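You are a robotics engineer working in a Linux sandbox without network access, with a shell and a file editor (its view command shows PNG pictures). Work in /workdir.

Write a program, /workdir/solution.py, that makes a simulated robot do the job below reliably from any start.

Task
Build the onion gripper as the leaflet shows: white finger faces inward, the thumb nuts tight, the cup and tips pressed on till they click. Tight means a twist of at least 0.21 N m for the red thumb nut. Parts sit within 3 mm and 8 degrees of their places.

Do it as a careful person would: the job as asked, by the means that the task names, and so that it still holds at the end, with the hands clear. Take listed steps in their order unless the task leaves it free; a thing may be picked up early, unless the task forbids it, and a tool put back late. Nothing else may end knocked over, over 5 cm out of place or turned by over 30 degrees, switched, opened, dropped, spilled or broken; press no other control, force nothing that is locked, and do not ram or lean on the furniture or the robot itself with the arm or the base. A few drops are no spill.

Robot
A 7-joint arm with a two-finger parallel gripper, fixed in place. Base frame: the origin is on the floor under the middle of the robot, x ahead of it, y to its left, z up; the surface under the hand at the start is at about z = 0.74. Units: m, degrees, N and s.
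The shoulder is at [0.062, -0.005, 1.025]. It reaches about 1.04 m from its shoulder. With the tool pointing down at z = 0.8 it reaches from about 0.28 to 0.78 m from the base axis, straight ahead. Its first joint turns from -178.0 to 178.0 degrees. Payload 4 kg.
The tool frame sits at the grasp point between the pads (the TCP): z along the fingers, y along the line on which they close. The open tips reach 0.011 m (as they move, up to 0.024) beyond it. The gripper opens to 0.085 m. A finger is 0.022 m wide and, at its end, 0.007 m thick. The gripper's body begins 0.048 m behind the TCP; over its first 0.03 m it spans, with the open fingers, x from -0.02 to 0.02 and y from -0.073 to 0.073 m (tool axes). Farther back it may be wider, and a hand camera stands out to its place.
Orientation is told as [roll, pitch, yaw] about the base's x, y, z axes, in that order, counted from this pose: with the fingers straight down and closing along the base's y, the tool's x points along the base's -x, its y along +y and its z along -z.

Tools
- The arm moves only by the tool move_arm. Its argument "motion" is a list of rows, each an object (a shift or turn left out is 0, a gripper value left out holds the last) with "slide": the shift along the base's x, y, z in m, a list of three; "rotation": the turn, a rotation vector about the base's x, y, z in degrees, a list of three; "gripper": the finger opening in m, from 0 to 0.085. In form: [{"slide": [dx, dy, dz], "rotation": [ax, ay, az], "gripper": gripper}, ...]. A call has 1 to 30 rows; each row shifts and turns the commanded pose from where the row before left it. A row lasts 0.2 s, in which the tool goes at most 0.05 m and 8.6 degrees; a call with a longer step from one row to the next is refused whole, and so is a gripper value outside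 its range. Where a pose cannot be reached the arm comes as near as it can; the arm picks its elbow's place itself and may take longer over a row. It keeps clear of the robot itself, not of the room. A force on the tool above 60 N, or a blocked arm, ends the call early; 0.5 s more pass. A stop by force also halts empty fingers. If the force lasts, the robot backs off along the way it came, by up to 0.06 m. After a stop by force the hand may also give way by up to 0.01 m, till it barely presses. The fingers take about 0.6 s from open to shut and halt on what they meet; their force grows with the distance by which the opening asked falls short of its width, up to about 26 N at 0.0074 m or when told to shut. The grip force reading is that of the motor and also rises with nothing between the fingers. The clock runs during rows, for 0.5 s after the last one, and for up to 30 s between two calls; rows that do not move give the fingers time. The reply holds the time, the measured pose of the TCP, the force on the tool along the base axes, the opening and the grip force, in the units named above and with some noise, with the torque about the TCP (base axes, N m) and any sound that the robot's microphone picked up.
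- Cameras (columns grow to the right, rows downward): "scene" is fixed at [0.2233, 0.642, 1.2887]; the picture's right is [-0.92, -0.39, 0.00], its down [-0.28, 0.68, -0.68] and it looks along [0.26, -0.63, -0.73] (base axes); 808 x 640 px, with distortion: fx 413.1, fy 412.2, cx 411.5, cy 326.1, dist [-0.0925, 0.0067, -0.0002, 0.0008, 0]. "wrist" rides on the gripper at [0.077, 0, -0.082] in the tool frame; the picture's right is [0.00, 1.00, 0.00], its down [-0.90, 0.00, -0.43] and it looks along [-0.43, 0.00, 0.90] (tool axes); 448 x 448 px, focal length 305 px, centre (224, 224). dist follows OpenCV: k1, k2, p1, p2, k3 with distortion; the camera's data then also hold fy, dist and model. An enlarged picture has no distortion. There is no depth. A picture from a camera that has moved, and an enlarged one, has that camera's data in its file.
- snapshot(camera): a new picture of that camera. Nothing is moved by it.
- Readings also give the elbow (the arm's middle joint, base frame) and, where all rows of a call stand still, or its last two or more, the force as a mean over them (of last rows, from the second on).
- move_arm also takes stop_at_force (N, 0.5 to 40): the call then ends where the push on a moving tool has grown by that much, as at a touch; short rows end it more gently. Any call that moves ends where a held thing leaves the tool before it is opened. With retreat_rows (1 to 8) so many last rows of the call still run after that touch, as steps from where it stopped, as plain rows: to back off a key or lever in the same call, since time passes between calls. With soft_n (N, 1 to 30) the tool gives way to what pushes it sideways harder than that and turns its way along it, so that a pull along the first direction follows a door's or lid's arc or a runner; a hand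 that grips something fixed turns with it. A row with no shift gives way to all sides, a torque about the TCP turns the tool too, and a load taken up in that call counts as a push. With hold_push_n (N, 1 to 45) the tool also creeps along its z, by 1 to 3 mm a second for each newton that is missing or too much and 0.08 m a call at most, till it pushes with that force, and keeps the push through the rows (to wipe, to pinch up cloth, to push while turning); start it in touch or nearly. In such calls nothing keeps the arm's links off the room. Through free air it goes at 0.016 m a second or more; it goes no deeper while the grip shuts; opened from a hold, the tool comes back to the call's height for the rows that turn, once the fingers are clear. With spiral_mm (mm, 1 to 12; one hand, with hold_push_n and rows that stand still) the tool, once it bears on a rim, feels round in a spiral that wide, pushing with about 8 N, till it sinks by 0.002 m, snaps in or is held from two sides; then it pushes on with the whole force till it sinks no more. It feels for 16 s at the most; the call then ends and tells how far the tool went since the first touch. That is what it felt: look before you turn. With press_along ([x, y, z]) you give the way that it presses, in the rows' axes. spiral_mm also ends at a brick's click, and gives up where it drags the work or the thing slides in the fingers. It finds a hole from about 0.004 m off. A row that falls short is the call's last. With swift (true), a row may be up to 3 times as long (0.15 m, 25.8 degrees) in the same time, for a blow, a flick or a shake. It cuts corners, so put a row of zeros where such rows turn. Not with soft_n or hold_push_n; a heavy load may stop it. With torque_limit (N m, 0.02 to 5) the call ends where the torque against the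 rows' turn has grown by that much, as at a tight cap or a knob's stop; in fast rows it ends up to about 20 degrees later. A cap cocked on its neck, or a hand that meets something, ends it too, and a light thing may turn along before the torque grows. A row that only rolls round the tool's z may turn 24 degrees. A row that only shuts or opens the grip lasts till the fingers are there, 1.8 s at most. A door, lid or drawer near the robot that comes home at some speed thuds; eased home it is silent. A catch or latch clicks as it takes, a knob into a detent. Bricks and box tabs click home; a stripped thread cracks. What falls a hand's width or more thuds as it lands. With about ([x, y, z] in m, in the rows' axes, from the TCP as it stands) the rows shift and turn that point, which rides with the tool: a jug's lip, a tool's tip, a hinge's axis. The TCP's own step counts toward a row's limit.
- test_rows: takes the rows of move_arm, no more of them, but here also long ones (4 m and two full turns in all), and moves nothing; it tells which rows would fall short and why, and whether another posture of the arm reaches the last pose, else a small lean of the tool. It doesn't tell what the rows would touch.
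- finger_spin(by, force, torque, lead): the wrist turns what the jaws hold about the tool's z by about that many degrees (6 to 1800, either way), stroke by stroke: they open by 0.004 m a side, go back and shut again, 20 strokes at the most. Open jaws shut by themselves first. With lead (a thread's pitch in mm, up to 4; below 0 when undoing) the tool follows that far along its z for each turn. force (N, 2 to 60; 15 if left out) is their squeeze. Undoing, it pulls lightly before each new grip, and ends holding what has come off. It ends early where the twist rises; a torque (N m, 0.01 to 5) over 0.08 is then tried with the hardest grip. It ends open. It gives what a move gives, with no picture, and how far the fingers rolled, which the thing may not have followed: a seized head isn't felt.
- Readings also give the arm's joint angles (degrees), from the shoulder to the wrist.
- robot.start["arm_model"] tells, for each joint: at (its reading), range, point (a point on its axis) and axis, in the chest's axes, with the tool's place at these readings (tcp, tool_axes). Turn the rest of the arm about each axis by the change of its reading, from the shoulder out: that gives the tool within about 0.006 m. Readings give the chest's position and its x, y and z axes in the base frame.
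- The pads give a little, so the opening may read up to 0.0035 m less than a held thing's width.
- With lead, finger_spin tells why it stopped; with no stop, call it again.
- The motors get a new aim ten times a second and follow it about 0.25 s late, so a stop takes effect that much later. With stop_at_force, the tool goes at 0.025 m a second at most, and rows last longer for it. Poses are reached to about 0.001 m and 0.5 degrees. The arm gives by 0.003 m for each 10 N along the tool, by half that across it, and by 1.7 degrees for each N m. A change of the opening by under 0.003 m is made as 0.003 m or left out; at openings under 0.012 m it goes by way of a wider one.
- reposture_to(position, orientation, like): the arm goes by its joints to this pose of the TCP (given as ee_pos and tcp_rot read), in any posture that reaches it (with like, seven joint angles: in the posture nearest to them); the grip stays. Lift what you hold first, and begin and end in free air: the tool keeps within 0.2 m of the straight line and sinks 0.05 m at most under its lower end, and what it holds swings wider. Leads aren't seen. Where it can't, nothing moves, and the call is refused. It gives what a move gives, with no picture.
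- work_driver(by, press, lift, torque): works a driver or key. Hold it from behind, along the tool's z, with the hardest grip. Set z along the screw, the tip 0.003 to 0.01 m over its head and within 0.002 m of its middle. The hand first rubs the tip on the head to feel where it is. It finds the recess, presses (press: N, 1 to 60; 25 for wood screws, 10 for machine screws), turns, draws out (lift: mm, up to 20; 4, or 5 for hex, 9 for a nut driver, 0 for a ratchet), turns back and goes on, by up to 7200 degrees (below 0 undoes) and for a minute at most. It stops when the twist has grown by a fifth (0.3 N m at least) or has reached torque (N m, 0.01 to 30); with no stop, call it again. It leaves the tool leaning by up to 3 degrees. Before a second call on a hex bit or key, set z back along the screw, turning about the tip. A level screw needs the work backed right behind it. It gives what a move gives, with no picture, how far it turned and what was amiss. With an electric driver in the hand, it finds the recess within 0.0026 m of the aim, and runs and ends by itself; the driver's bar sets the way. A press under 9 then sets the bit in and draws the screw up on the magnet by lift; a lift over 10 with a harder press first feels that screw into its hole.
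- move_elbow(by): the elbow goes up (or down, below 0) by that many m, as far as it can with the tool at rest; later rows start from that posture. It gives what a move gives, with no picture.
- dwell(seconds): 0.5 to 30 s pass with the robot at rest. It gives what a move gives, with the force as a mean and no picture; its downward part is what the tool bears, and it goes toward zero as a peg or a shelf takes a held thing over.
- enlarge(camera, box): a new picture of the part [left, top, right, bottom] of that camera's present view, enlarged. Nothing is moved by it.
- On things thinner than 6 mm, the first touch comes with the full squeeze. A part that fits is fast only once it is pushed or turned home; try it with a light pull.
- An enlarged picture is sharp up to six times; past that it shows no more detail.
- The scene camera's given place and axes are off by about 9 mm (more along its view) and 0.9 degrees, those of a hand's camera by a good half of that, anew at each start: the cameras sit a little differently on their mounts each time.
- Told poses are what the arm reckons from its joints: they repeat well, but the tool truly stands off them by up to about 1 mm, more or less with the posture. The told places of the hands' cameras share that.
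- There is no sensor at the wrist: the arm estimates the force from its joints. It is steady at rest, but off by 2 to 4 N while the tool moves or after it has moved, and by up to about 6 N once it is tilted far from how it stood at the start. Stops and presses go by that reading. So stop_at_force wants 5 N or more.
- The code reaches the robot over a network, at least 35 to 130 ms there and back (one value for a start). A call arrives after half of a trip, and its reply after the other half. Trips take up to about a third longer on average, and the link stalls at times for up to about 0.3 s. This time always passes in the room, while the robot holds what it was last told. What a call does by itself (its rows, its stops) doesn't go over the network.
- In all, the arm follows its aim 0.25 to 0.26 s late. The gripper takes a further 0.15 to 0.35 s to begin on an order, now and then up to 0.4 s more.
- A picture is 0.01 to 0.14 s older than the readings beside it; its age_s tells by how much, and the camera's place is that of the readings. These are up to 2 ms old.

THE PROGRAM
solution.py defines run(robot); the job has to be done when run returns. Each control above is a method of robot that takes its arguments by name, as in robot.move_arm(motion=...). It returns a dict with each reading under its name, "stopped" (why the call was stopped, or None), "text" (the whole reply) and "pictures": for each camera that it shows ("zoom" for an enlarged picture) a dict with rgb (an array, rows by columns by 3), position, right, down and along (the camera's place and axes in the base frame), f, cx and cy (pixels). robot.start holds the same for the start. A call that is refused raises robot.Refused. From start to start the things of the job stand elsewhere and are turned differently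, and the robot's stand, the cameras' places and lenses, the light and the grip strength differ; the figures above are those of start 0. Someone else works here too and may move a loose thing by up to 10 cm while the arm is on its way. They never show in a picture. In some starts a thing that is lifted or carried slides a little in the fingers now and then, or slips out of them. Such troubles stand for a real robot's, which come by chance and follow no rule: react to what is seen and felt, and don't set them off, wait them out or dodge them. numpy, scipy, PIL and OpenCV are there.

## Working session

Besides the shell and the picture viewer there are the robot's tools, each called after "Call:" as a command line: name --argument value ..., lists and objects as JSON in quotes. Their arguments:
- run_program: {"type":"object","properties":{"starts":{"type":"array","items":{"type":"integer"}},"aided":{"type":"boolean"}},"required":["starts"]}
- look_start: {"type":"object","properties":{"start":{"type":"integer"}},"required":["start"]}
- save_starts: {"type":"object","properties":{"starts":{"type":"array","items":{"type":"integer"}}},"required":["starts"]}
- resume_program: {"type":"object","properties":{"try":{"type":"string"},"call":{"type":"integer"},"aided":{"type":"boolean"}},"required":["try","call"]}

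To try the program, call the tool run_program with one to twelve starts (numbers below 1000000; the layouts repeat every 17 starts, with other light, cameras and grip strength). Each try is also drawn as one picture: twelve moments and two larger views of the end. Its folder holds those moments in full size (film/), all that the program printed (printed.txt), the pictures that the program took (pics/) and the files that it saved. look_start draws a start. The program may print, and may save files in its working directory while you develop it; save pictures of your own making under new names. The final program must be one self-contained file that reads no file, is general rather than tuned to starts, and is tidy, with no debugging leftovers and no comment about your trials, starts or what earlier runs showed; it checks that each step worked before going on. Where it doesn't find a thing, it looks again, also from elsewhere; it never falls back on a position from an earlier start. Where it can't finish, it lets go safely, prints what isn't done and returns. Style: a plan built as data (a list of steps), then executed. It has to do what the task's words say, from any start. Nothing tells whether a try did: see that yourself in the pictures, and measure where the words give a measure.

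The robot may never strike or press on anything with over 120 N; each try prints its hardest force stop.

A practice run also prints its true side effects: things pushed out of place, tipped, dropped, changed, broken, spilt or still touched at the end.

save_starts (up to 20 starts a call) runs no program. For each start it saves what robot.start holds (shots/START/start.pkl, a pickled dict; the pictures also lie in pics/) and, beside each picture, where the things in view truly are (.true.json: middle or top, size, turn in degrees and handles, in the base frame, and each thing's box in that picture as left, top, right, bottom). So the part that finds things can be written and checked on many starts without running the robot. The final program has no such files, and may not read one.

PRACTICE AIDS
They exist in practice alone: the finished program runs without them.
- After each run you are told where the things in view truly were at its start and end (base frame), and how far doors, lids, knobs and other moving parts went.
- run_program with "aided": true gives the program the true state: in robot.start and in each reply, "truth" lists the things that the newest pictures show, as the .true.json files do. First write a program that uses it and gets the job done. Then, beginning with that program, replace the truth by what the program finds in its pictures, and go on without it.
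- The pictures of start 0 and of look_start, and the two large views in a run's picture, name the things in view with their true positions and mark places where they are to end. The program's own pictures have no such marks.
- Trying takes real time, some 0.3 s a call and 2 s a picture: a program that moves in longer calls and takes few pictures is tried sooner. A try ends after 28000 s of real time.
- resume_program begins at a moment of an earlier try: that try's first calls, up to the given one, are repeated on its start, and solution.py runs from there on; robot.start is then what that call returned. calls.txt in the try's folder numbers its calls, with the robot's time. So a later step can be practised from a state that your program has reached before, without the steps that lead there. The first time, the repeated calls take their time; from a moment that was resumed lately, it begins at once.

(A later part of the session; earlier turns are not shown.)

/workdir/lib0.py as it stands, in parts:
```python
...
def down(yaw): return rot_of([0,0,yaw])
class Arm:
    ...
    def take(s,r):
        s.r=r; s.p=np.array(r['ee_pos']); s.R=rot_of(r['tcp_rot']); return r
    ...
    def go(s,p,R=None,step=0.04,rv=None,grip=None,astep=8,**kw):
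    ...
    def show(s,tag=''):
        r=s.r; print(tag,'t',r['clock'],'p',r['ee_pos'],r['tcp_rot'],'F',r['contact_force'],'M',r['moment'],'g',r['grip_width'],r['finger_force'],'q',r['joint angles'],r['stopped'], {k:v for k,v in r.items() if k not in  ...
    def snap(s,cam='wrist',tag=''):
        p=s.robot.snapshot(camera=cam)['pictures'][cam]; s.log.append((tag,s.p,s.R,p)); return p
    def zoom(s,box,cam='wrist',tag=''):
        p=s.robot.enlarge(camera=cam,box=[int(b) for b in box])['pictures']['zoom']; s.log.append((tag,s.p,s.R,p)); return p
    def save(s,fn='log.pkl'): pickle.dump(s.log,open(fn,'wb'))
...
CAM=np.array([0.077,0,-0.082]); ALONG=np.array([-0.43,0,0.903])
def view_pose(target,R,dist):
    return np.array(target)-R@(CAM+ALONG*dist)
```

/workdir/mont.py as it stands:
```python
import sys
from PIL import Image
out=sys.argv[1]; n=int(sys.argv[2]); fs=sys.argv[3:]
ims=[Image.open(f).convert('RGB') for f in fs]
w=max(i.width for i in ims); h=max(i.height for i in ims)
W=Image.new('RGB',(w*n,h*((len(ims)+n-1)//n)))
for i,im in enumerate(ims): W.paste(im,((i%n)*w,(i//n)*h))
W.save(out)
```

View /workdir/pics/a.png

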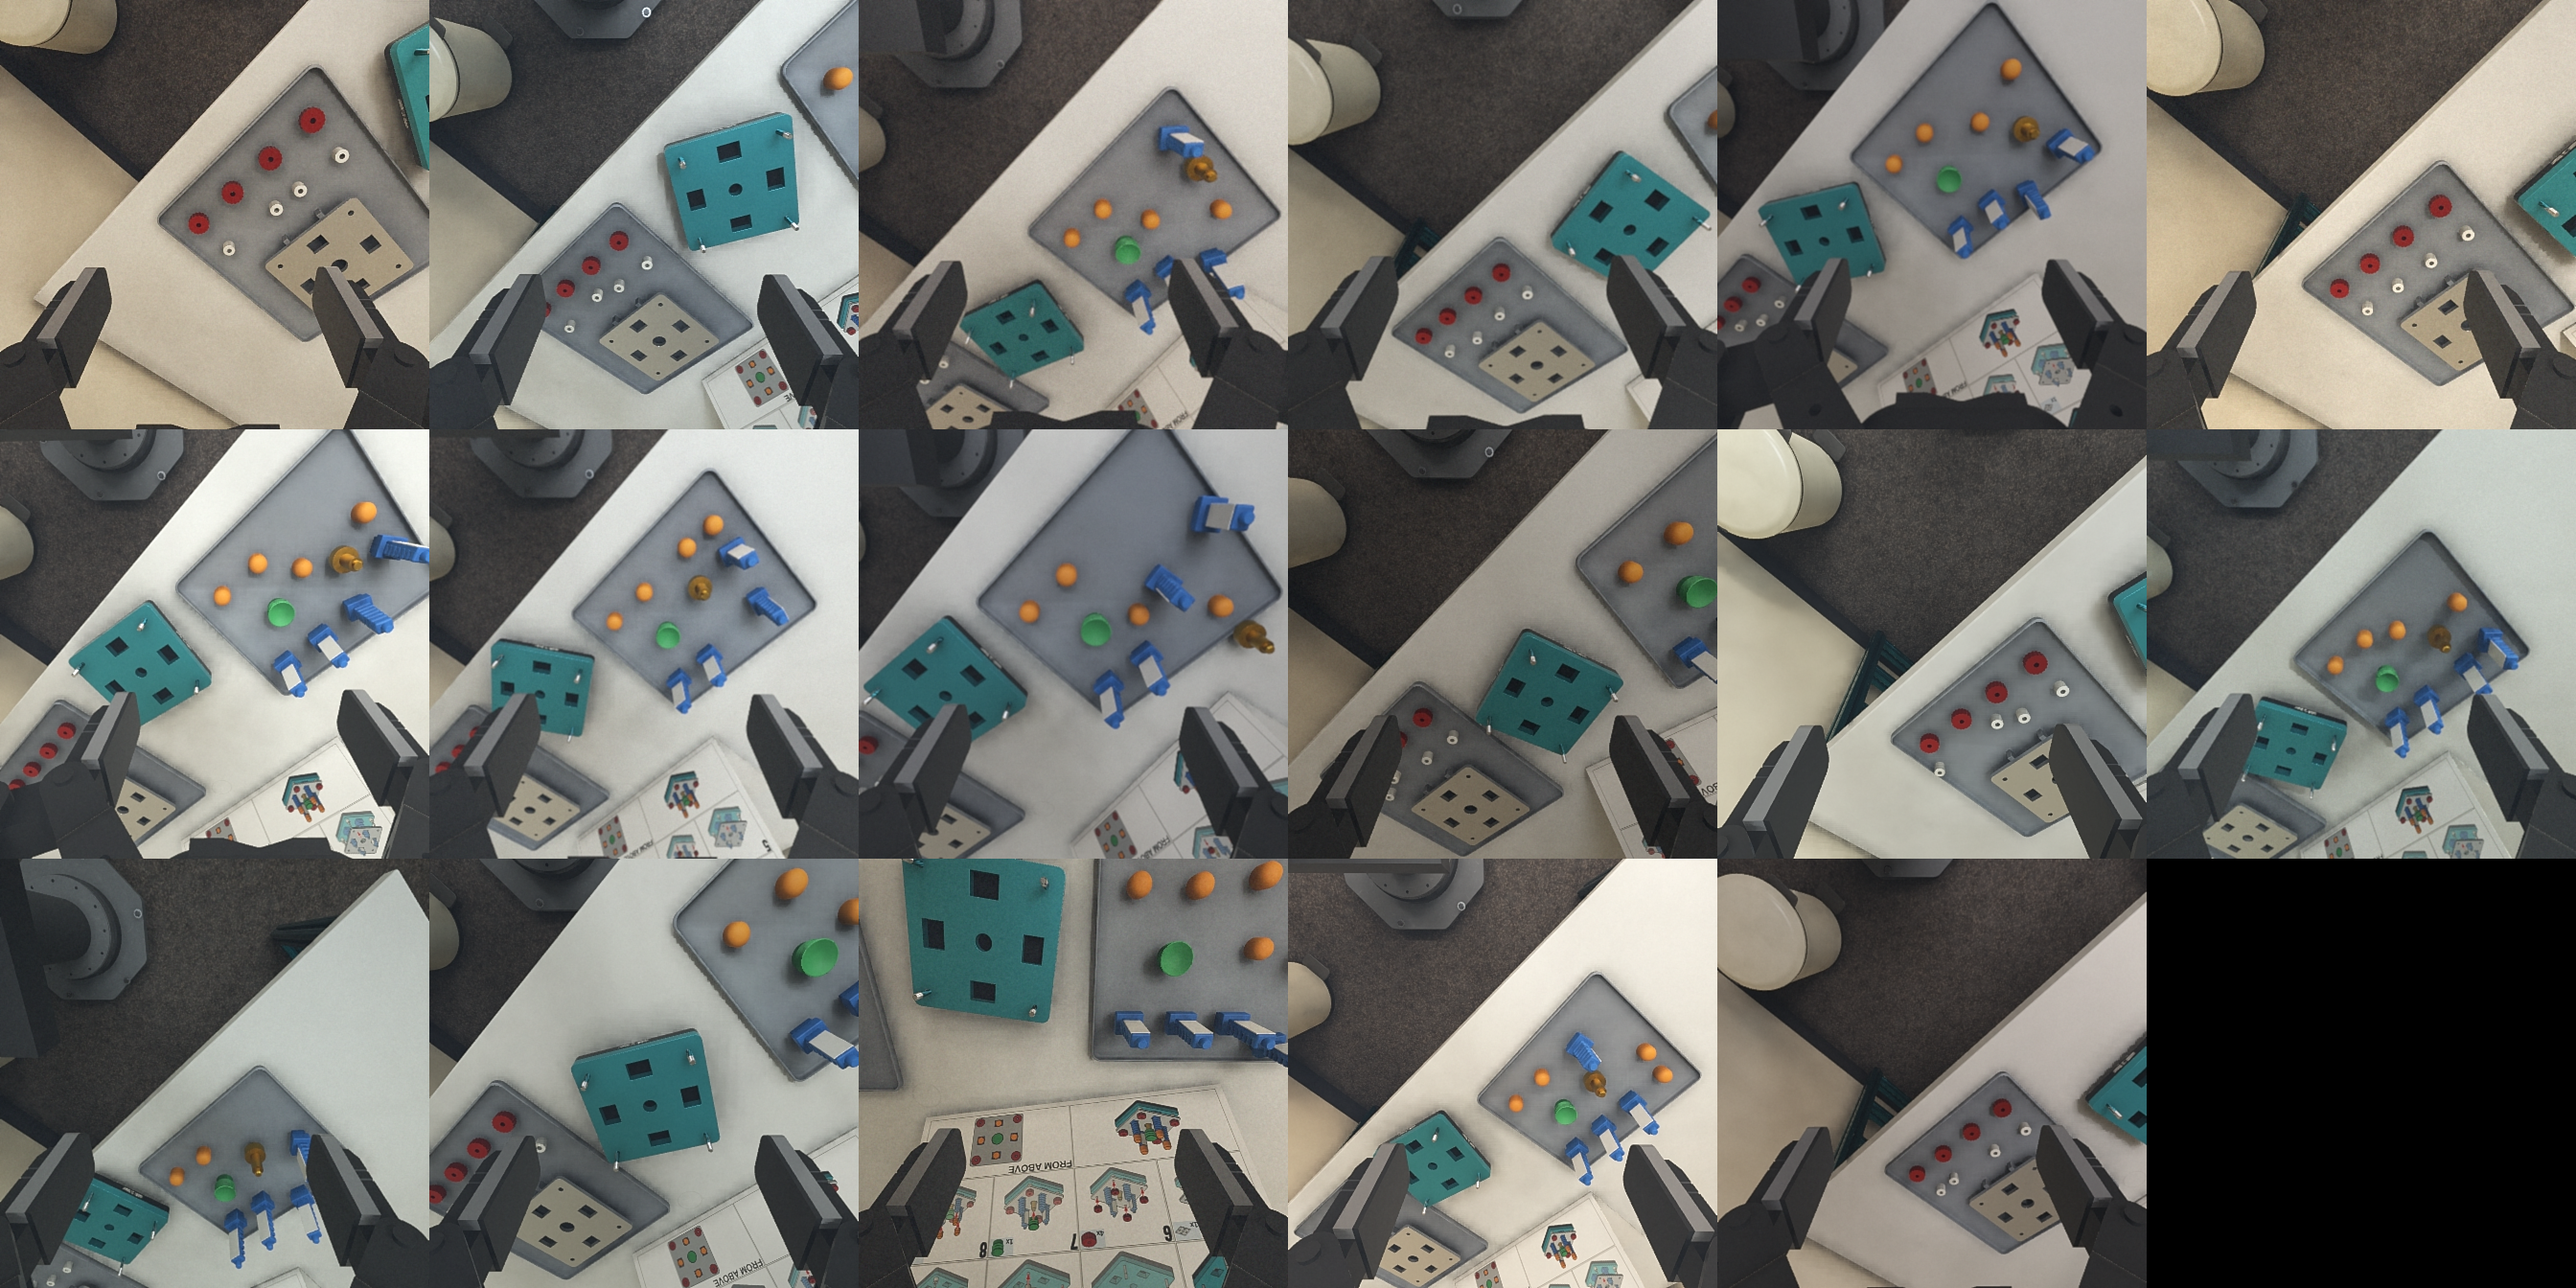

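```bash
mkdir -p /workdir/dev; cd /workdir/dev; cat > a_head.py <<'EOF'
"""Builds the onion gripper from its kit, in the order of the leaflet."""
from dataclasses import dataclass, field

import cv2
import numpy as np
from scipy.ndimage import gaussian_filter1d, maximum_filter
from scipy.optimize import least_squares
from scipy.spatial.transform import Rotation

MM = 0.001


# ---------------------------------------------------------------- poses

def turn(x=0.0, y=0.0, z=0.0):
    """The matrix of a rotation vector given in degrees."""
    return Rotation.from_rotvec([x, y, z], degrees=True).as_matrix()


def frame(position=(0, 0, 0), rotation=None):
    pose = np.eye(4)
    pose[:3, 3] = position
    if rotation is not None:
        pose[:3, :3] = rotation
    return pose


def standing(x, y, z, yaw=0.0):
    return frame((x, y, z), turn(z=yaw))


def shifted(pose, x=0.0, y=0.0, z=0.0):
    return frame((x, y, z)) @ pose


def nudged(pose, step):
    """The pose shifted (mm) and turned (degrees) along its own axes."""
    return pose @ frame(np.asarray(step[:3]) * MM, turn(*step[3:]))


def carry(pose, points):
    return np.asarray(points, float) @ pose[:3, :3].T + pose[:3, 3]


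def inverse(pose):
    return np.linalg.inv(pose)


def yaw_of(pose):
    return np.degrees(np.arctan2(pose[1, 0], pose[0, 0]))


def lean_of(pose):
    return np.degrees(np.arccos(np.clip(pose[2, 2], -1, 1)))


def bearing(point):
    return np.degrees(np.arctan2(point[1], point[0]))


def heading(angle):
    return np.array([np.cos(np.radians(angle)), np.sin(np.radians(angle)), 0.0])


def wrap(angle, period=360.0):
    return (angle + period / 2) % period - period / 2


def apart(a, b):
    """The level distance between two poses."""
    return float(np.linalg.norm(a[:2, 3] - b[:2, 3]))

EOF
cat > b_shapes.py <<'EOF'

# ---------------------------------------------------------------- the kit (mm)

def circle(radius, z, x=0.0, y=0.0, count=32):
    a = np.linspace(0, 2 * np.pi, count, endpoint=False)
    return np.stack([x + radius * np.cos(a), y + radius * np.sin(a), np.full(count, z)], 1) * MM


def oblong(length, width, z, x=0.0, y=0.0, corner=0.05):
    a = np.radians(np.add.outer([0, 90, 180, 270], np.linspace(0, 90, 5))).ravel()
    sx, sy = np.repeat([1, -1, -1, 1], 5), np.repeat([1, 1, -1, -1], 5)
    return np.stack([x + sx * (length / 2 - corner) + corner * np.cos(a),
                     y + sy * (width / 2 - corner) + corner * np.sin(a), np.full(20, z)], 1) * MM


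def lathe(*profile):
    return np.vstack([circle(radius, z) for radius, z in profile])


def block(length, width, bottom, top, corner):
    return np.vstack([oblong(length, width, z, corner=corner) for z in (bottom, top)])


def fourfold(points):
    return [points @ turn(z=a).T for a in (0, 90, 180, 270)]


@dataclass
class Shape:
    """A part's look: convex solids, the rims of its holes and patches of another colour."""
    colour: str
    solids: list
    holes: list = field(default_factory=list)
    patches: list = field(default_factory=list)


PALM = Shape('teal', [block(150, 150, 24, 36, 8)],
             fourfold(oblong(21, 27, 36, x=50)) + [circle(8.5, 36)])
PLATE = Shape('grey', [block(150, 150, 0, 6, 8)],
              fourfold(oblong(19.6, 24.6, 6, x=50)) + fourfold(circle(3.75, 6, 58, 58)) + [circle(11.75, 6)])
STEM = Shape('brass', [lathe((7, 0), (8, 1), (8, 10)), lathe((16, 10), (16, 24)),
                       lathe((7, 24), (7, 54)), lathe((4.5, 54), (4.5, 61), (3.5, 62))])
SLEEVE = Shape('white', [lathe((8, 13.5), (7.6, 14))], [circle(3.6, 14)])
FINGER = Shape('blue', [block(26, 20, 0, 10, 1), block(32, 26, 10, 24, 2),
                        np.vstack([oblong(22, 17, 24, corner=2), oblong(18, 14, 86, corner=2)]),
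                        lathe((4.5, 86), (4.5, 93), (3.5, 94))])
NUT = Shape('red', [lathe((13.6, 0), (13.6, 16))], [circle(3.3, 16)])
CUP = Shape('green', [lathe((12, 0), (12, 10)), lathe((12, 20), (16, 30))])
TIP = Shape('orange', [lathe((11.5, 0), (11.5, 13), (10, 18), (6, 22), (2, 23.5))])

EOF
cat > c_vision.py <<'EOF'

# ---------------------------------------------------------------- pictures

HUES = {'teal': (182, 17, 0.25), 'blue': (215, 16, 0.40), 'green': (135, 25, 0.28),
        'red': (357, 14, 0.40), 'orange': (27, 13, 0.42), 'brass': (38, 15, 0.40)}


def likeness(rgb, colour):
    """How well each pixel has that colour, from 0 to 1."""
    hsv = cv2.cvtColor(np.ascontiguousarray(rgb, np.float32), cv2.COLOR_RGB2HSV)
    hue, saturation, value = hsv[..., 0], hsv[..., 1], hsv[..., 2]
    if colour not in HUES:
        return np.clip((0.42 - saturation) / 0.1, 0, 1) * np.clip((value - 0.25) / 0.1, 0, 1)
    middle, spread, pale = HUES[colour]
    return (np.clip((spread - np.abs(wrap(hue - middle))) / 8 + 0.5, 0, 1)
            * np.clip((saturation - pale) / 0.16 + 0.5, 0, 1) * np.clip((value - 0.1) / 0.06, 0, 1))


class View:
    """A picture with its camera; `mount` corrects the camera's told pose."""

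    def __init__(self, picture, mount=np.eye(4), balance=(1.0, 1.0, 1.0)):
        axes = np.stack([picture['right'], picture['down'], picture['along']], 1)
        self.told = frame(picture['position'], Rotation.from_matrix(axes).as_matrix())
        self.pose = self.told @ mount
        self.f, self.centre = picture['f'], np.array([picture['cx'], picture['cy']])
        rgb = np.asarray(picture['rgb'], np.float32) / 255 * np.float32(balance)
        if picture.get('dist') is not None:
            lens = np.array([[self.f, 0, self.centre[0]], [0, picture.get('fy', self.f), self.centre[1]], [0, 0, 1]])
            rgb = cv2.undistort(rgb, lens, np.asarray(picture['dist'], float))
        self.rgb = rgb
        self.size = np.array(rgb.shape[1::-1])

    def project(self, points, pose=None):
        local = carry(inverse(self.pose if pose is None else pose), points)
        return self.f * local[..., :2] / np.maximum(local[..., 2:], 1e-3) + self.centre

    def on_level(self, pixel, z):
        ray = self.pose[:3, :3] @ np.append((np.asarray(pixel) - self.centre) / self.f, 1)
        return self.pose[:3, 3] + ray * (z - self.pose[2, 3]) / min(ray[2], -1e-3)

    def pixels_per_mm(self, point):
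        return self.f * MM / max(carry(inverse(self.pose), point)[2], 0.02)

    def inside(self, pixels, margin=0):
        return np.all((pixels > margin) & (pixels < self.size - margin), axis=-1)

    def sample(self, pixels, image=None):
        grid = (np.asarray(pixels) - 0.5).astype(np.float32)
        return cv2.remap(self.rgb if image is None else image, grid[..., 0], grid[..., 1], cv2.INTER_LINEAR)


def depth_in(polygon, pixels):
    """How far each pixel lies within a convex polygon (below 0: outside)."""
    sides = np.roll(polygon, -1, 0) - polygon
    inward = np.stack([-sides[:, 1], sides[:, 0]], 1) / (np.linalg.norm(sides, axis=1)[:, None] + 1e-9)
    inward *= np.sign(np.sum(inward * (polygon.mean(0) - polygon)))
    return (pixels @ inward.T - np.sum(inward * polygon, 1)).min(1)


def hull_of(view, pose, points):
    pixels = view.project(carry(pose, points))
    order = cv2.convexHull(pixels.astype(np.float32), returnPoints=False).ravel()
    return points[order], pixels[order]


def outline(view, shape, pose, screens=()):
    """Points on the part's visible edges, their outward normals in the picture, and which rim a hole."""
    solids = [hull_of(view, pose, solid) for solid in shape.solids]
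    holes = [hull_of(view, pose, hole) for hole in shape.holes]
    covers = [hull_of(view, pose, patch)[1] for patch in shape.patches]
    covers += [hull_of(view, np.eye(4), screen)[1] for screen in screens]
    found = []
    for k, (corners, pixels) in enumerate(solids + holes):
        is_hole = k >= len(solids)
        sides = np.roll(pixels, -1, 0) - pixels
        lengths = np.linalg.norm(sides, axis=1) + 1e-9
        ends = np.cumsum(lengths)
        along = np.linspace(0, ends[-1], int(np.clip(ends[-1] / 3, 12, 160)), endpoint=False) + 0.5
        side = np.minimum(np.searchsorted(ends, along), len(ends) - 1)
        share = (1 - (ends[side] - along) / lengths[side])[:, None]
        points = corners[side] + share * (np.roll(corners, -1, 0) - corners)[side]
        at = view.project(carry(pose, points))
        normals = np.stack([sides[side, 1], -sides[side, 0]], 1) / lengths[side, None]
        normals *= np.sign(np.sum(normals * (at - pixels.mean(0)))) * (-1 if is_hole else 1)
        keep = view.inside(at, 5)
        for j, (_, other) in enumerate(solids):
            if j != k and not is_hole:
                keep &= depth_in(other, at) < -1
        for cover in covers:
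            keep &= depth_in(cover, at) < -3
        found.append((points[keep], normals[keep], np.full(keep.sum(), is_hole)))
    return [np.concatenate(column) for column in zip(*found)]


def find_edges(view, shape, pose, reach, screens=()):
    """The picture's edges within `reach` mm of the outline: model points, normals, pixels, points tried."""
    points, normals, is_hole = outline(view, shape, pose, screens)
    if not len(points):
        return points, normals, normals, 0
    at = view.project(carry(pose, points))
    span = max(2.0, reach * view.pixels_per_mm(pose[:3, 3]))
    steps = np.arange(-np.ceil(span) - 3, np.ceil(span) + 3.1, 0.5)
    line = at[:, None] + steps[:, None] * normals[:, None]
    across = normals[:, None, ::-1] * [1, -1]
    profile = sum(view.sample(line + k * across) for k in (-1, 0, 1)) / 3
    slope = gaussian_filter1d(profile, 1.8, axis=1, order=1)
    like = likeness(profile, shape.colour)
    within, beyond = np.roll(like, 5, 1), np.roll(like, -5, 1)
    darkening = np.maximum(-slope.mean(2), 0) * 1.7
    if shape.colour in HUES:
        strength = np.where(is_hole[:, None], darkening, np.linalg.norm(slope, axis=2))
        gate = within * np.where(is_hole[:, None], 1, 1 - beyond)
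    else:
        strength, gate = darkening, within
    peak = (strength >= np.roll(strength, 1, 1)) & (strength > np.roll(strength, -1, 1))
    score = strength * gate * peak * (np.abs(steps) <= span) * view.inside(line, 2)
    best = np.clip((score * (1 - 0.4 * np.abs(steps) / span)).argmax(1), 1, len(steps) - 2)
    rows = np.arange(len(at))
    before, top, after = (strength[rows, best + k] for k in (-1, 0, 1))
    offset = steps[best] + 0.25 * np.clip((before - after) / (before - 2 * top + after - 1e-9), -1, 1)
    good = score[rows, best] > 0.006
    return points[good], normals[good], (at + offset[:, None] * normals)[good], len(at)


def misfit(view, edges, pose, camera=None):
    """How far (mm) each found edge lies from the outline of the part at that pose."""
    points, normals, pixels, _ = edges
    gap = np.sum((view.project(carry(pose, points), camera) - pixels) * normals, 1)
    return gap / view.pixels_per_mm(pose[:3, 3])


def soften(residuals, scale):
    """Residuals reshaped so that their squares follow a Cauchy loss."""
    return np.sign(residuals) * np.sqrt(np.log1p((residuals / scale) ** 2))


def fit(views, shape, guess, freedom, reaches=(3.0, 1.5, 0.8), screens=()):
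    """Fits a pose to the pictures' edges; returns it with the share of the outline that agrees.

    `freedom` tells how far each of the pose's six values may plausibly be off; 0 holds it fixed.
    """
    freedom = np.asarray(freedom, float)
    free = freedom > 0

    def posed(values):
        step = np.zeros(6)
        step[free] = values
        return nudged(guess, step)

    values = np.zeros(free.sum())
    for reach in reaches:
        edges = [find_edges(view, shape, posed(values), reach, screens) for view in views]
        if sum(len(e[0]) for e in edges) < 12:
            return guess, 0.0

        def residuals(trial):
            pose = posed(trial)
            gaps = np.concatenate([misfit(view, e, pose) for view, e in zip(views, edges)])
            return np.concatenate([soften(gaps, reach / 3), trial / freedom[free]])

        values = least_squares(residuals, values, diff_step=None, x_scale=1.0, max_nfev=15, xtol=1e-4, ftol=1e-4).x
    pose = posed(values)
    agreeing = sum(np.sum(np.abs(misfit(view, e, pose)) < max(0.5, 1 / view.pixels_per_mm(pose[:3, 3])))
                   for view, e in zip(views, edges))
    return pose, agreeing / sum(e[3] for e in edges)

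EOF
cat > dbg.py <<'EOF'
import pickle, sys
from PIL import Image
def load_all(*names):
    g={'__name__':'sol'}
    import types
    m=types.ModuleType('sol'); sys.modules['sol']=m
    src=''.join(open('/workdir/dev/'+n).read() for n in names)
    exec(compile(src,'sol','exec'),m.__dict__)
    return m
def overlay(S,view,shape,pose,scale=2,edges=True,reach=1.0,screens=()):
    import cv2, numpy as np
    im=cv2.resize((np.clip(view.rgb,0,1)*255).astype(np.uint8),None,fx=scale,fy=scale,interpolation=cv2.INTER_CUBIC)
    pts,n,h=S.outline(view,shape,pose,screens)
    for p in view.project(S.carry(pose,pts)): cv2.circle(im,tuple(int(v) for v in p*scale-0.0),1,(255,255,0),-1)
    if edges:
        e=S.find_edges(view,shape,pose,reach,screens)
        for p in e[2]: im[min(int(p[1]*scale),im.shape[0]-1),min(int(p[0]*scale),im.shape[1]-1)]=(255,0,255)
    return im
def tile(ims,n,fn='/workdir/pics/a.png'):
    w=max(i.shape[1] for i in ims); h=max(i.shape[0] for i in ims)
    W=Image.new('RGB',(w*n,h*((len(ims)+n-1)//n)))
    for i,im in enumerate(ims): W.paste(Image.fromarray(im),((i%n)*w,(i//n)*h))
    W.save(fn)
EOF
cat > t1.py <<'EOF'
from dbg import *
import numpy as np, time
S=load_all('a_head.py','b_shapes.py','c_vision.py')
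L=pickle.load(open('../runs/003_start13/log.pkl','rb'))
vs=[S.View(c) for t,p,R,c in L if t=='palmz']
g=S.standing(0.473,0.261,0.74,-165)
ps=[]
for v in vs:
    t=time.time(); p,q=S.fit([v],S.PALM,g,[10,10,10,2,2,3],(5,2.5,1.2,0.8)); print(p[:3,3],S.yaw_of(p),S.lean_of(p),q,time.time()-t); ps.append(p)
E=[S.find_edges(v,S.PALM,p,0.8) for v,p in zip(vs,ps)]
def res(x):
    m=S.nudged(np.eye(4),x[:6]); p=S.nudged(g,[x[6],x[7],0,0,0,x[8]])
    return np.concatenate([S.soften(S.misfit(v,e,p,v.told@m),0.3) for v,e in zip(vs,E)])
r=S.least_squares(res,np.zeros(9)); print(r.x)
m=S.nudged(np.eye(4),r.x[:6]); pp=S.nudged(g,[r.x[6],r.x[7],0,0,0,r.x[8]])
ims=[]
for v in vs:
    v.pose=v.told@m
    p,q=S.fit([v],S.PALM,pp,[10,10,0,0,0,3]); print(p[:3,3],S.yaw_of(p),q)
    p,q=S.fit([v],S.PALM,pp,[10,10,10,0,0,3]); print('   ',p[:3,3],S.yaw_of(p),q)
    e=S.find_edges(v,S.PALM,p,0.8); mf=S.misfit(v,e,p); r_=np.abs(e[0][:,:2]).max(1)
    print('    outer',np.median(mf[r_>0.07]),'pocket',np.median(mf[(r_<0.07)&(r_>0.02)]),'hole',np.median(mf[r_<0.02]), np.std(mf))
    ims.append(overlay(S,v,S.PALM,p))
pickle.dump(m,open('m13.pkl','wb'))
tile(ims[2:],2)
EOF
python3 t1.py
```

```text
[0.47225741 0.26096474 0.74363725] -165.29414336574638 0.31141085044408184 0.9887640449438202 0.07808995246887207
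[0.47256027 0.26118584 0.74408566] -165.26948980115034 0.4003119192402682 0.9578713968957872 0.08307790756225586
[0.47361511 0.26072699 0.74448212] -165.30453819560373 0.5766127548734026 0.9479638009049773 0.09174323081970215
[0.47311813 0.25976265 0.74452996] -165.35887926807018 0.4397386905348916 0.9372197309417041 0.1031951904296875
[ 1.17408952 -2.27977933  4.04075377 -0.29792019 -0.48570666  1.66050405
  0.97662728  0.47148156 -2.00018868]
[0.47224876 0.26023864 0.74      ] -166.98550744483 0.9076576576576577
    [0.47237637 0.26009402 0.7396295 ] -166.99745927984134 0.9865168539325843
    outer 0.04805168413649858 pocket -0.01000289941359137 hole -0.06484309513046072 0.17781896506435466
[0.47205105 0.260362   0.74      ] -166.9913462965683 0.9600886917960089
    [0.47205597 0.26032484 0.73990745] -166.9899605859633 0.9490022172949002
    outer 0.09548054559741506 pocket 0.021213729725449784 hole -0.020219318482728618 0.2096731260157068
[0.47249416 0.26032084 0.74      ] -166.99712350440862 0.9547511312217195
    [0.47256438 0.26039305 0.74021537] -167.0038933364174 0.9571106094808126
    outer 0.07191187745262534 pocket 0.06213808766172065 hole 0.013443596958342649 0.1934184603286488
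[0.47201074 0.26028086 0.74      ] -167.04583205979725 0.9394618834080718
    [0.47219433 0.2603105  0.74039835] -167.06155971138045 0.9372197309417041
    outer 0.030787883089484012 pocket 0.16307534756287878 hole 0.14973124627105922 0.12992902037869747
```

View /workdir/pics/a.png

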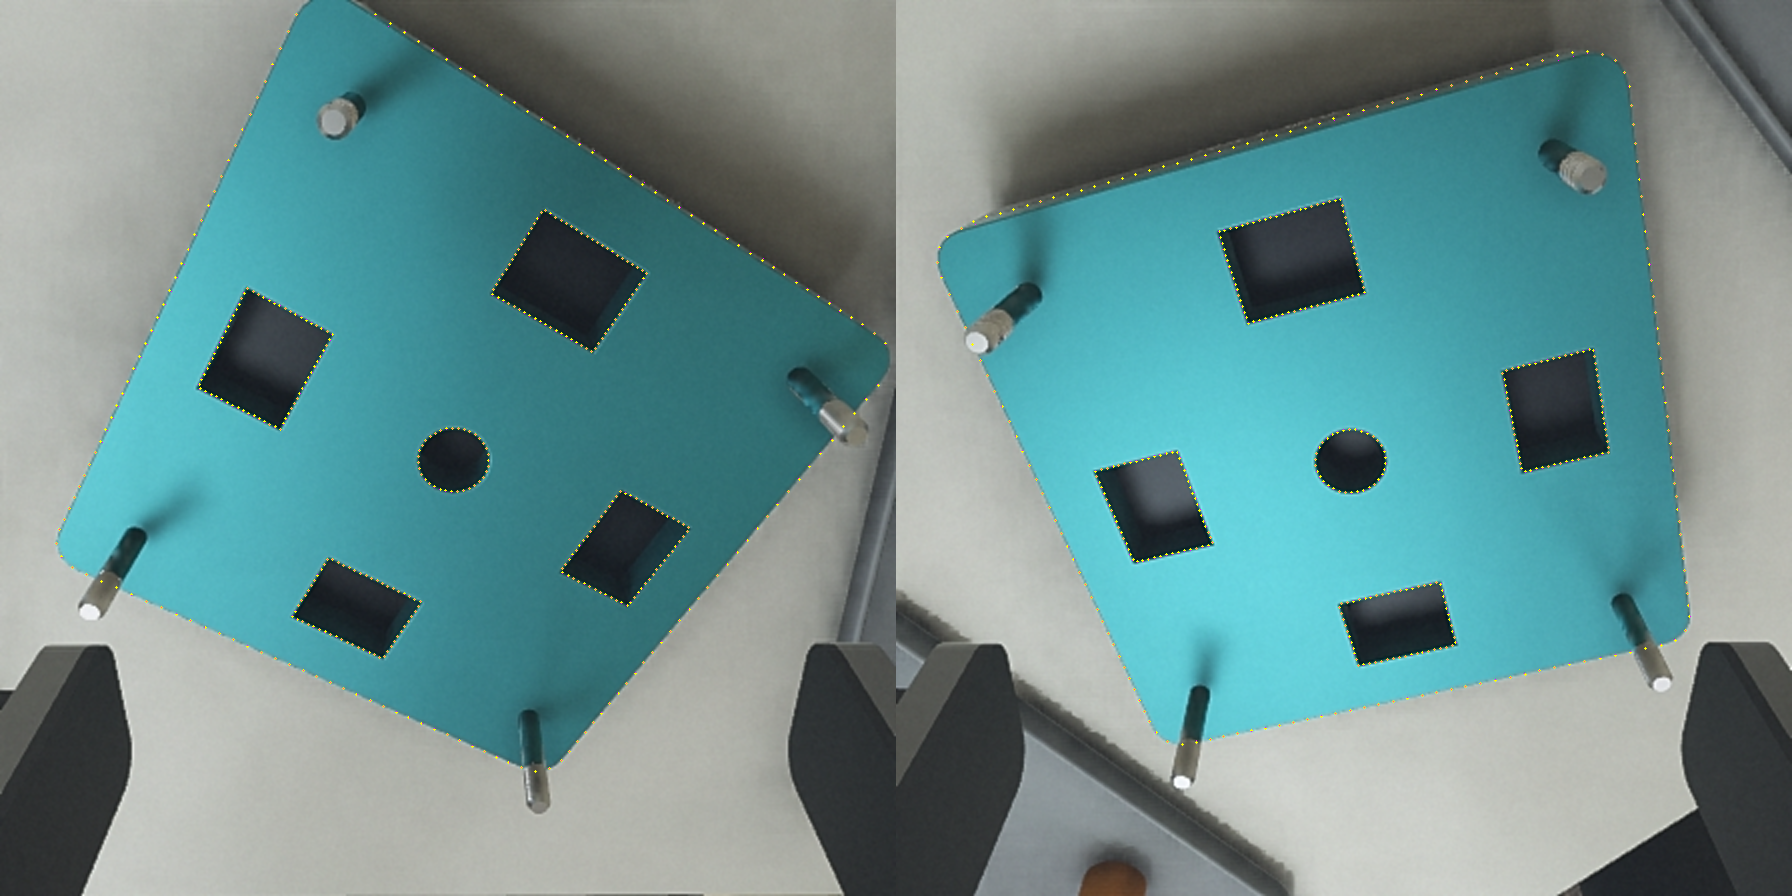

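```bash
cd /workdir; cat > solution.py <<'EOF'
import sys; sys.path.insert(0,'/workdir')
from lib0 import *
def run(robot):
    a=Arm(robot)
    def look(t,R,dist,size,tag,off=(0,0,0)):
        p=view_pose(t,R,dist)+R@np.array(off); a.go(p,R)
        if size is None: return a.snap(tag=tag)
        c={'position':a.p+a.R@CAM,'right':a.R[:,1],'along':a.R@ALONG,'down':np.cross(a.R@ALONG,a.R[:,1]),'f':305,'cx':224,'cy':224}
        uv=project(c,t)[0]; h=max(38,size/2*c['f']/dist)
        a.zoom([max(0,uv[0]-h),max(0,uv[1]-h),min(448,uv[0]+h),min(448,uv[1]+h)],tag=tag)
    a.go([0.45,0.25,1.0],down(-30))
    P=[0.473,0.261,0.774]
    for yaw,d,off in ((-30,0.22,(0,0.07,0)),(-30,0.22,(0,-0.07,0)),(-110,0.32,(0,0,0)),(-190,0.22,(-0.04,0.06,0)),(-190,0.22,(-0.04,-0.06,0)),(-110,0.2,(-0.04,0,0))):
        look(P,down(yaw),d,None,'cal',off)
    a.go([0.45,0.25,1.0],down(-45))
    for name,t,sz in (('finger',[0.389,0.441,0.79],0.11),('stem',[0.239,0.496,0.775],0.075),('tip',[0.266,0.457,0.756],0.04),('cup',[0.345,0.385,0.76],0.09)):
        for yaw in ((-47,43) if name=='finger' else (-47,) if name!='stem' else (0,)):
            R=down(yaw); Rt=R@Rot.from_euler('y',-25,degrees=True).as_matrix()
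            if name=='finger' and yaw==-47: R=down(-137); Rt=R@Rot.from_euler('y',-25,degrees=True).as_matrix()
            a.go([a.p[0],a.p[1],1.0],R)
            look(t,Rt,0.28,sz,name); a.show(name)
            look(t,R,0.25,sz,name)
    a.go([0.45,0.25,1.0],down(-45))
    p0=np.array([0.473+0.025,0.261+0.012,0.83])
    a.go(p0,grip=0.0); a.show('hover')
    for d in ([0,0,0],[0,0,0],[.0003,0,0],[.0003,0,0],[.0003,0,0],[-.0003,0,0],[-.0003,0,0],[-.0003,0,0],[0,.0005,0],[0,.0005,0],[0,-.001,0],[0,0,-.001],[0,0,.001],[0.01,0,0],[-0.01,0,0],[0,0.01,0],[0,-0.01,0]):
        q=a.p.copy(); a.take(robot.move_arm(motion=[{'slide':d}])); print(d,np.round((a.p-q)*1000,2),np.round((a.p-p0)*1000,2),a.r['tcp_rot'],a.r['contact_force'])
    for k in range(2):
        a.go(a.p+[0,0,-0.04],step=0.002,stop_at_force=6); a.show('touch'); print(a.r['text'])
        a.take(robot.dwell(seconds=0.5)); a.show()
        a.take(robot.move_arm(motion=[{'slide':[0,0,-0.001]}])); a.show()
        a.take(robot.move_arm(motion=[{'slide':[0,0,-0.001]}])); a.show()
        a.go(a.p+[0,0,0.01]); a.show()
    a.go(a.p+[0,0,0.1]); a.show()
    a.save()
EOF
```

```text
(no output)
```

Call:
run_program --starts '[13]'

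```text
start 13: the program ran to its end; ended at 81 s after 69 calls; force stops 0; side effects: none; picture: runs/004_start13/film.png
truly, at the start (base frame, m): gripper palm middle [0.473, 0.261, 0.774], turned -165.0 degrees; bellows finger middle [0.302, 0.524, 0.791], turned 126.0 degrees; bellows finger middle [0.215, 0.545, 0.791], turned 45.0 degrees; bellows finger middle [0.346, 0.486, 0.791], turned -47.0 degrees; bellows finger middle [0.389, 0.441, 0.791], turned -47.0 degrees; spacer sleeve middle [0.551, 0.111, 0.751], turned -45.0 degrees; spacer sleeve middle [0.595, 0.067, 0.751], turned -45.0 degrees; spacer sleeve middle [0.639, 0.023, 0.751], turned -45.0 degrees; spacer sleeve middle [0.681, -0.046, 0.751], turned -133.0 degrees; suction stem middle [0.239, 0.496, 0.775], turned -47.0 degrees; clamp plate middle [0.705, 0.133, 0.761], turned -45.0 degrees; red thumb nut middle [0.511, 0.069, 0.752], turned -45.0 degrees; finger tip middle [0.266, 0.457, 0.756], turned 67.0 degrees; red thumb nut middle [0.554, 0.026, 0.752], turned -45.0 degrees; finger tip middle [0.19, 0.483, 0.756], turned -37.0 degrees; red thumb nut middle [0.598, -0.018, 0.752], turned -45.0 degrees
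truly, at the end (base frame, m): gripper palm middle [0.473, 0.261, 0.774], turned -165.0 degrees; bellows finger middle [0.302, 0.524, 0.791], turned 126.0 degrees; bellows finger middle [0.215, 0.545, 0.791], turned 45.0 degrees; bellows finger middle [0.346, 0.486, 0.791], turned -47.0 degrees; bellows finger middle [0.389, 0.441, 0.791], turned -47.0 degrees; spacer sleeve middle [0.551, 0.111, 0.751], turned -45.0 degrees; spacer sleeve middle [0.595, 0.067, 0.751], turned -45.0 degrees; spacer sleeve middle [0.639, 0.023, 0.751], turned -45.0 degrees; spacer sleeve middle [0.681, -0.046, 0.751], turned -133.0 degrees; suction stem middle [0.239, 0.496, 0.775], turned -47.0 degrees; clamp plate middle [0.705, 0.133, 0.761], turned -45.0 degrees; red thumb nut middle [0.511, 0.069, 0.752], turned -45.0 degrees; finger tip middle [0.266, 0.457, 0.756], turned 67.0 degrees; red thumb nut middle [0.554, 0.026, 0.752], turned -45.0 degrees; finger tip middle [0.19, 0.483, 0.756], turned -37.0 degrees; red thumb nut middle [0.598, -0.018, 0.752], turned -45.0 degrees
18, -1.0, 1.71]}
 t 72.4 p [0.4982, 0.2722, 0.7999] [0.0, -0.1, -44.8] F [0.7, -1.3, 3.9] M [0.02, 0.22, 0.05] g 0.0 20.2 q [16.7, 46.9, -25.5, 89.8, 24.8, 48.9, 83.6] None {}
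 t 73.2 p [0.4982, 0.2722, 0.7999] [0.0, -0.1, -44.8] F [0.2, -1.7, 5.8] M [0.04, 0.22, 0.05] g 0.0 19.5 q [16.7, 46.9, -25.5, 89.8, 24.8, 48.9, 83.6] None {}
 t 73.9 p [0.4979, 0.2729, 0.8077] [0.0, -0.1, -44.8] F [0.7, -0.1, 1.0] M [0.11, 0.1, -0.08] g 0.0 24.1 q [16.6, 46.2, -25.8, 89.6, 24.5, 49.8, 83.8] None {}
STOP stopped in row 7: the force on the tool changed by as much as was asked; the commanded pose now lies on the row's line, as far along as the tool got
touch t 76.0 p [0.4984, 0.2727, 0.8] [0.0, -0.1, -44.8] F [-1.3, -1.1, 3.5] M [0.18, -0.14, 0.05] g 0.0 20.2 q [16.7, 47.0, -25.6, 89.7, 24.8, 49.0, 83.6] stopped in row 7: the force on the tool changed by as much as was asked; the commanded pose now lies on the row's line, as far along as the tool got {'stopped in row 7': "the force on the tool changed by as much as was asked; the commanded pose now lies on the row's line, as far along as the tool got"}
clock: 76.0
ee_pos: [0.4984, 0.2727, 0.8]
tcp_rot: [0.0, -0.1, -44.8]
contact_force: [-1.3, -1.1, 3.5]
moment: [0.18, -0.14, 0.05]
grip_width: 0.0
finger_force: 20.2
joint angles: [16.7, 47.0, -25.6, 89.7, 24.8, 49.0, 83.6]
elbow: [0.355, 0.082, 1.314]
joints allow a turn about the tool's z of: [320.0, -120.0]
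chest position: [-0.0001, -0.0001, 1.0246]
chest axes: [[1.0, 0.0, 0.0], [0.0, 1.0, 0.0], [0.0, 0.0, 1.0]]
stopped in row 7: the force on the tool changed by as much as was asked; the commanded pose now lies on the row's line, as far along as the tool got
 t 77.1 p [0.4985, 0.2727, 0.8] [0.0, -0.1, -44.8] F [-1.0, -0.9, 3.1] M [0.18, -0.14, 0.05] g 0.0 19.9 q [16.7, 47.0, -25.5, 89.7, 24.8, 49.0, 83.6] None {'mean force': [-1.21, -1.01, 3.09]}
 t 77.8 p [0.4985, 0.2727, 0.8] [0.0, -0.1, -44.8] F [-1.6, -1.3, 5.1] M [0.19, -0.15, 0.06] g 0.0 19.8 q [16.7, 47.0, -25.6, 89.7, 24.8, 49.0, 83.6] None {}
 t 78.6 p [0.4985, 0.2727, 0.8] [0.0, -0.1, -44.8] F [-1.9, -1.5, 7.1] M [0.16, -0.12, 0.05] g 0.0 20.5 q [16.7, 47.0, -25.6, 89.7, 24.8, 49.0, 83.6] None {}
 t 79.4 p [0.4977, 0.2727, 0.808] [0.0, -0.1, -44.8] F [1.6, 0.2, 0.4] M [0.05, 0.2, -0.05] g 0.0 23.9 q [16.5, 46.2, -25.9, 89.7, 24.5, 49.8, 83.8] None {}
 t 80.8 p [0.4985, 0.273, 0.9081] [0.1, -0.1, -44.8] F [0.9, -0.2, -0.9] M [0.02, 0.03, -0.04] g 0.0 24.0 q [14.6, 38.6, -29.7, 83.2, 20.3, 63.5, 87.3] None {}
```

```bash
cd /workdir; cut -c1-260 runs/004_start13/printed.txt | head -60; python3 mont.py pics/a.png 5 runs/004_start13/pics/*zoom.png
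```

```text
finger t 22.6 p [0.4638, 0.446, 0.9449] [0.2, -18.2, -137.1] F [-0.1, -1.7, 0.3] M [0.2, -0.07, -0.1] g 0.0853 0.0 q [47.0, 67.2, -0.7, 13.6, -0.7, 117.4, -4.7] None {'out of reach, approached as far as the arm can': 'row 6 (row 6: joint 6 at its end (1 is at 
finger t 31.4 p [0.3075, 0.3649, 0.927] [0.0, -25.0, 42.6] F [0.6, -0.6, 0.8] M [0.1, 0.1, -0.06] g 0.0853 0.1 q [29.5, 17.7, -38.9, 121.7, 46.7, 28.2, 119.0] None {}
stem t 36.9 p [0.1269, 0.4958, 0.9109] [0.0, -25.0, 0.0] F [0.5, 0.2, 0.6] M [0.05, 0.12, -0.07] g 0.0853 0.0 q [80.3, 38.3, -27.8, 88.8, 44.3, 70.3, 55.4] None {}
tip t 41.7 p [0.1898, 0.5386, 0.8921] [0.0, -25.1, -47.0] F [-1.8, 0.0, 1.7] M [0.18, -0.19, -0.06] g 0.0853 0.1 q [79.0, 55.1, -18.3, 54.8, 30.9, 92.2, 36.2] None {}
cup t 46.1 p [0.2697, 0.4671, 0.8959] [0.0, -25.4, -47.0] F [-0.3, 0.7, 1.9] M [0.0, 0.03, -0.14] g 0.0853 0.0 q [67.7, 47.1, -20.1, 71.9, 33.7, 83.0, 38.7] None {}
hover t 52.0 p [0.497, 0.2735, 0.8298] [0.0, -0.1, -44.8] F [-1.9, -1.4, 2.1] M [0.24, -0.4, -0.14] g 0.0 24.3 q [16.3, 44.3, -26.6, 88.6, 23.3, 52.6, 84.6] None {}
[0, 0, 0] [1.6 0.  1.3] [0.6 0.5 1.1] [0.0, -0.1, -44.8] [0.4, -0.7, 1.9]
[0, 0, 0] [-0.5 -0.9 -0.4] [ 0.1 -0.4  0.7] [0.0, -0.1, -44.8] [0.4, -0.6, 1.2]
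[0.0003, 0, 0] [0.1 0.  0.3] [ 0.2 -0.4  1. ] [0.0, -0.1, -44.8] [0.3, -0.5, 1.6]
[0.0003, 0, 0] [ 0.   0.  -0.1] [ 0.2 -0.4  0.9] [0.0, -0.1, -44.8] [0.4, -0.4, 1.7]
[0.0003, 0, 0] [ 0.7 -0.4 -0.1] [ 0.9 -0.8  0.8] [0.0, -0.1, -44.8] [0.5, 1.0, 1.8]
[-0.0003, 0, 0] [-0.1  0.   0.1] [ 0.8 -0.8  0.9] [0.0, -0.1, -44.8] [0.3, 0.8, 1.7]
[-0.0003, 0, 0] [0.  0.1 0. ] [ 0.8 -0.7  0.9] [0.0, -0.1, -44.8] [0.4, 1.0, 1.9]
[-0.0003, 0, 0] [-0.7  0.4  0.4] [ 0.1 -0.3  1.3] [0.0, -0.1, -44.8] [2.3, 0.8, -0.4]
[0, 0.0005, 0] [ 0.2  1.2 -0.2] [0.3 0.9 1.1] [0.0, -0.1, -44.8] [1.4, -1.3, -0.2]
[0, 0.0005, 0] [ 0.  -0.2 -0.1] [0.3 0.7 1. ] [0.0, -0.1, -44.8] [1.4, -1.2, -0.4]
[0, -0.001, 0] [-0.1 -1.2  0. ] [ 0.2 -0.5  1. ] [0.0, -0.1, -44.8] [1.0, -1.6, 0.8]
[0, 0, -0.001] [ 0.1  0.2 -1.6] [ 0.3 -0.3 -0.6] [0.0, -0.1, -44.8] [-0.9, -2.0, 2.1]
[0, 0, 0.001] [-0.3  0.   1. ] [ 0.  -0.3  0.4] [0.0, -0.1, -44.8] [-0.1, 1.2, 1.9]
[0.01, 0, 0] [10.6  0.1  0.2] [10.6 -0.2  0.6] [0.0, -0.1, -44.8] [0.7, -0.4, 0.7]
[-0.01, 0, 0] [-10.3   0.1   0.9] [ 0.3 -0.1  1.5] [0.0, -0.2, -44.7] [2.1, -0.2, 2.6]
[0, 0.01, 0] [ 0.4 10.  -0.5] [0.7 9.9 1. ] [0.0, -0.1, -44.8] [-0.1, -0.8, -0.8]
[0, -0.01, 0] [-1.1 -9.9 -0.3] [-0.4  0.   0.7] [0.0, -0.1, -44.7] [-0.6, -0.1, 0.3]
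STOP stopped in row 19: the force on the tool changed by as much as was asked; the commanded pose now lies on the row's line, as far along as the tool got
touch t 70.5 p [0.4983, 0.2722, 0.7999] [0.0, -0.1, -44.8] F [1.2, -1.0, 2.0] M [0.04, 0.19, 0.04] g 0.0 20.2 q [16.7, 46.9, -25.5, 89.8, 24.8, 48.9, 83.6] stopped in row 19: the force on the tool changed by as much as was asked; the commanded pose now lies on
clock: 70.5
ee_pos: [0.4983, 0.2722, 0.7999]
tcp_rot: [0.0, -0.1, -44.8]
contact_force: [1.2, -1.0, 2.0]
moment: [0.04, 0.19, 0.04]
grip_width: 0.0
finger_force: 20.2
joint angles: [16.7, 46.9, -25.5, 89.8, 24.8, 48.9, 83.6]
elbow: [0.3541, 0.082, 1.3141]
joints allow a turn about the tool's z of: [320.0, -120.0]
chest position: [-0.0001, -0.0001, 1.0246]
chest axes: [[1.0, 0.0, 0.0], [0.0, 1.0, 0.0], [0.0, 0.0, 1.0]]
stopped in row 19: the force on the tool changed by as much as was asked; the commanded pose now lies on the row's line, as far along as the tool got
 t 71.6 p [0.4982, 0.2722, 0.7999] [0.0, -0.1, -44.8] F [1.2, -0.9, 1.6] M [0.02, 0.19, 0.04] g 0.0 19.4 q [16.7, 46.9, -25.5, 89.8, 24.8, 48.9, 83.6] None {'mean force': [1.18, -1.0, 1.71]}
 t 72.4 p [0.4982, 0.2722, 0.7999] [0.0, -0.1, -44.8] F [0.7, -1.3, 3.9] M [0.02, 0.22, 0.05] g 0.0 20.2 q [16.7, 46.9, -25.5, 89.8, 24.8, 48.9, 83.6] None {}
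 t 73.2 p [0.4982, 0.2722, 0.7999] [0.0, -0.1, -44.8] F [0.2, -1.7, 5.8] M [0.04, 0.22, 0.05] g 0.0 19.5 q [16.7, 46.9, -25.5, 89.8, 24.8, 48.9, 83.6] None {}
 t 73.9 p [0.4979, 0.2729, 0.8077] [0.0, -0.1, -44.8] F [0.7, -0.1, 1.0] M [0.11, 0.1, -0.08] g 0.0 24.1 q [16.6, 46.2, -25.8, 89.6, 24.5, 49.8, 83.8] None {}
STOP stopped in row 7: the force on the tool changed by as much as was asked; the commanded pose now lies on the row's line, as far along as the tool got
touch t 76.0 p [0.4984, 0.2727, 0.8] [0.0, -0.1, -44.8] F [-1.3, -1.1, 3.5] M [0.18, -0.14, 0.05] g 0.0 20.2 q [16.7, 47.0, -25.6, 89.7, 24.8, 49.0, 83.6] stopped in row 7: the force on the tool changed by as much as was asked; the commanded pose now lies on t
clock: 76.0
ee_pos: [0.4984, 0.2727, 0.8]
tcp_rot: [0.0, -0.1, -44.8]
contact_force: [-1.3, -1.1, 3.5]
moment: [0.18, -0.14, 0.05]
grip_width: 0.0
finger_force: 20.2
joint angles: [16.7, 47.0, -25.6, 89.7, 24.8, 49.0, 83.6]
elbow: [0.355, 0.082, 1.314]
joints allow a turn about the tool's z of: [320.0, -120.0]
chest position: [-0.0001, -0.0001, 1.0246]
chest axes: [[1.0, 0.0, 0.0], [0.0, 1.0, 0.0], [0.0, 0.0, 1.0]]
stopped in row 7: the force on the tool changed by as much as was asked; the commanded pose now lies on the row's line, as far along as the tool got
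 t 77.1 p [0.4985, 0.2727, 0.8] [0.0, -0.1, -44.8] F [-1.0, -0.9, 3.1] M [0.18, -0.14, 0.05] g 0.0 19.9 q [16.7, 47.0, -25.5, 89.7, 24.8, 49.0, 83.6] None {'mean force': [-1.21, -1.01, 3.09]}
 t 77.8 p [0.4985, 0.2727, 0.8] [0.0, -0.1, -44.8] F [-1.6, -1.3, 5.1] M [0.19, -0.15, 0.06] g 0.0 19.8 q [16.7, 47.0, -25.6, 89.7, 24.8, 49.0, 83.6] None {}
 t 78.6 p [0.4985, 0.2727, 0.8] [0.0, -0.1, -44.8] F [-1.9, -1.5, 7.1] M [0.16, -0.12, 0.05] g 0.0 20.5 q [16.7, 47.0, -25.6, 89.7, 24.8, 49.0, 83.6] None {}
```

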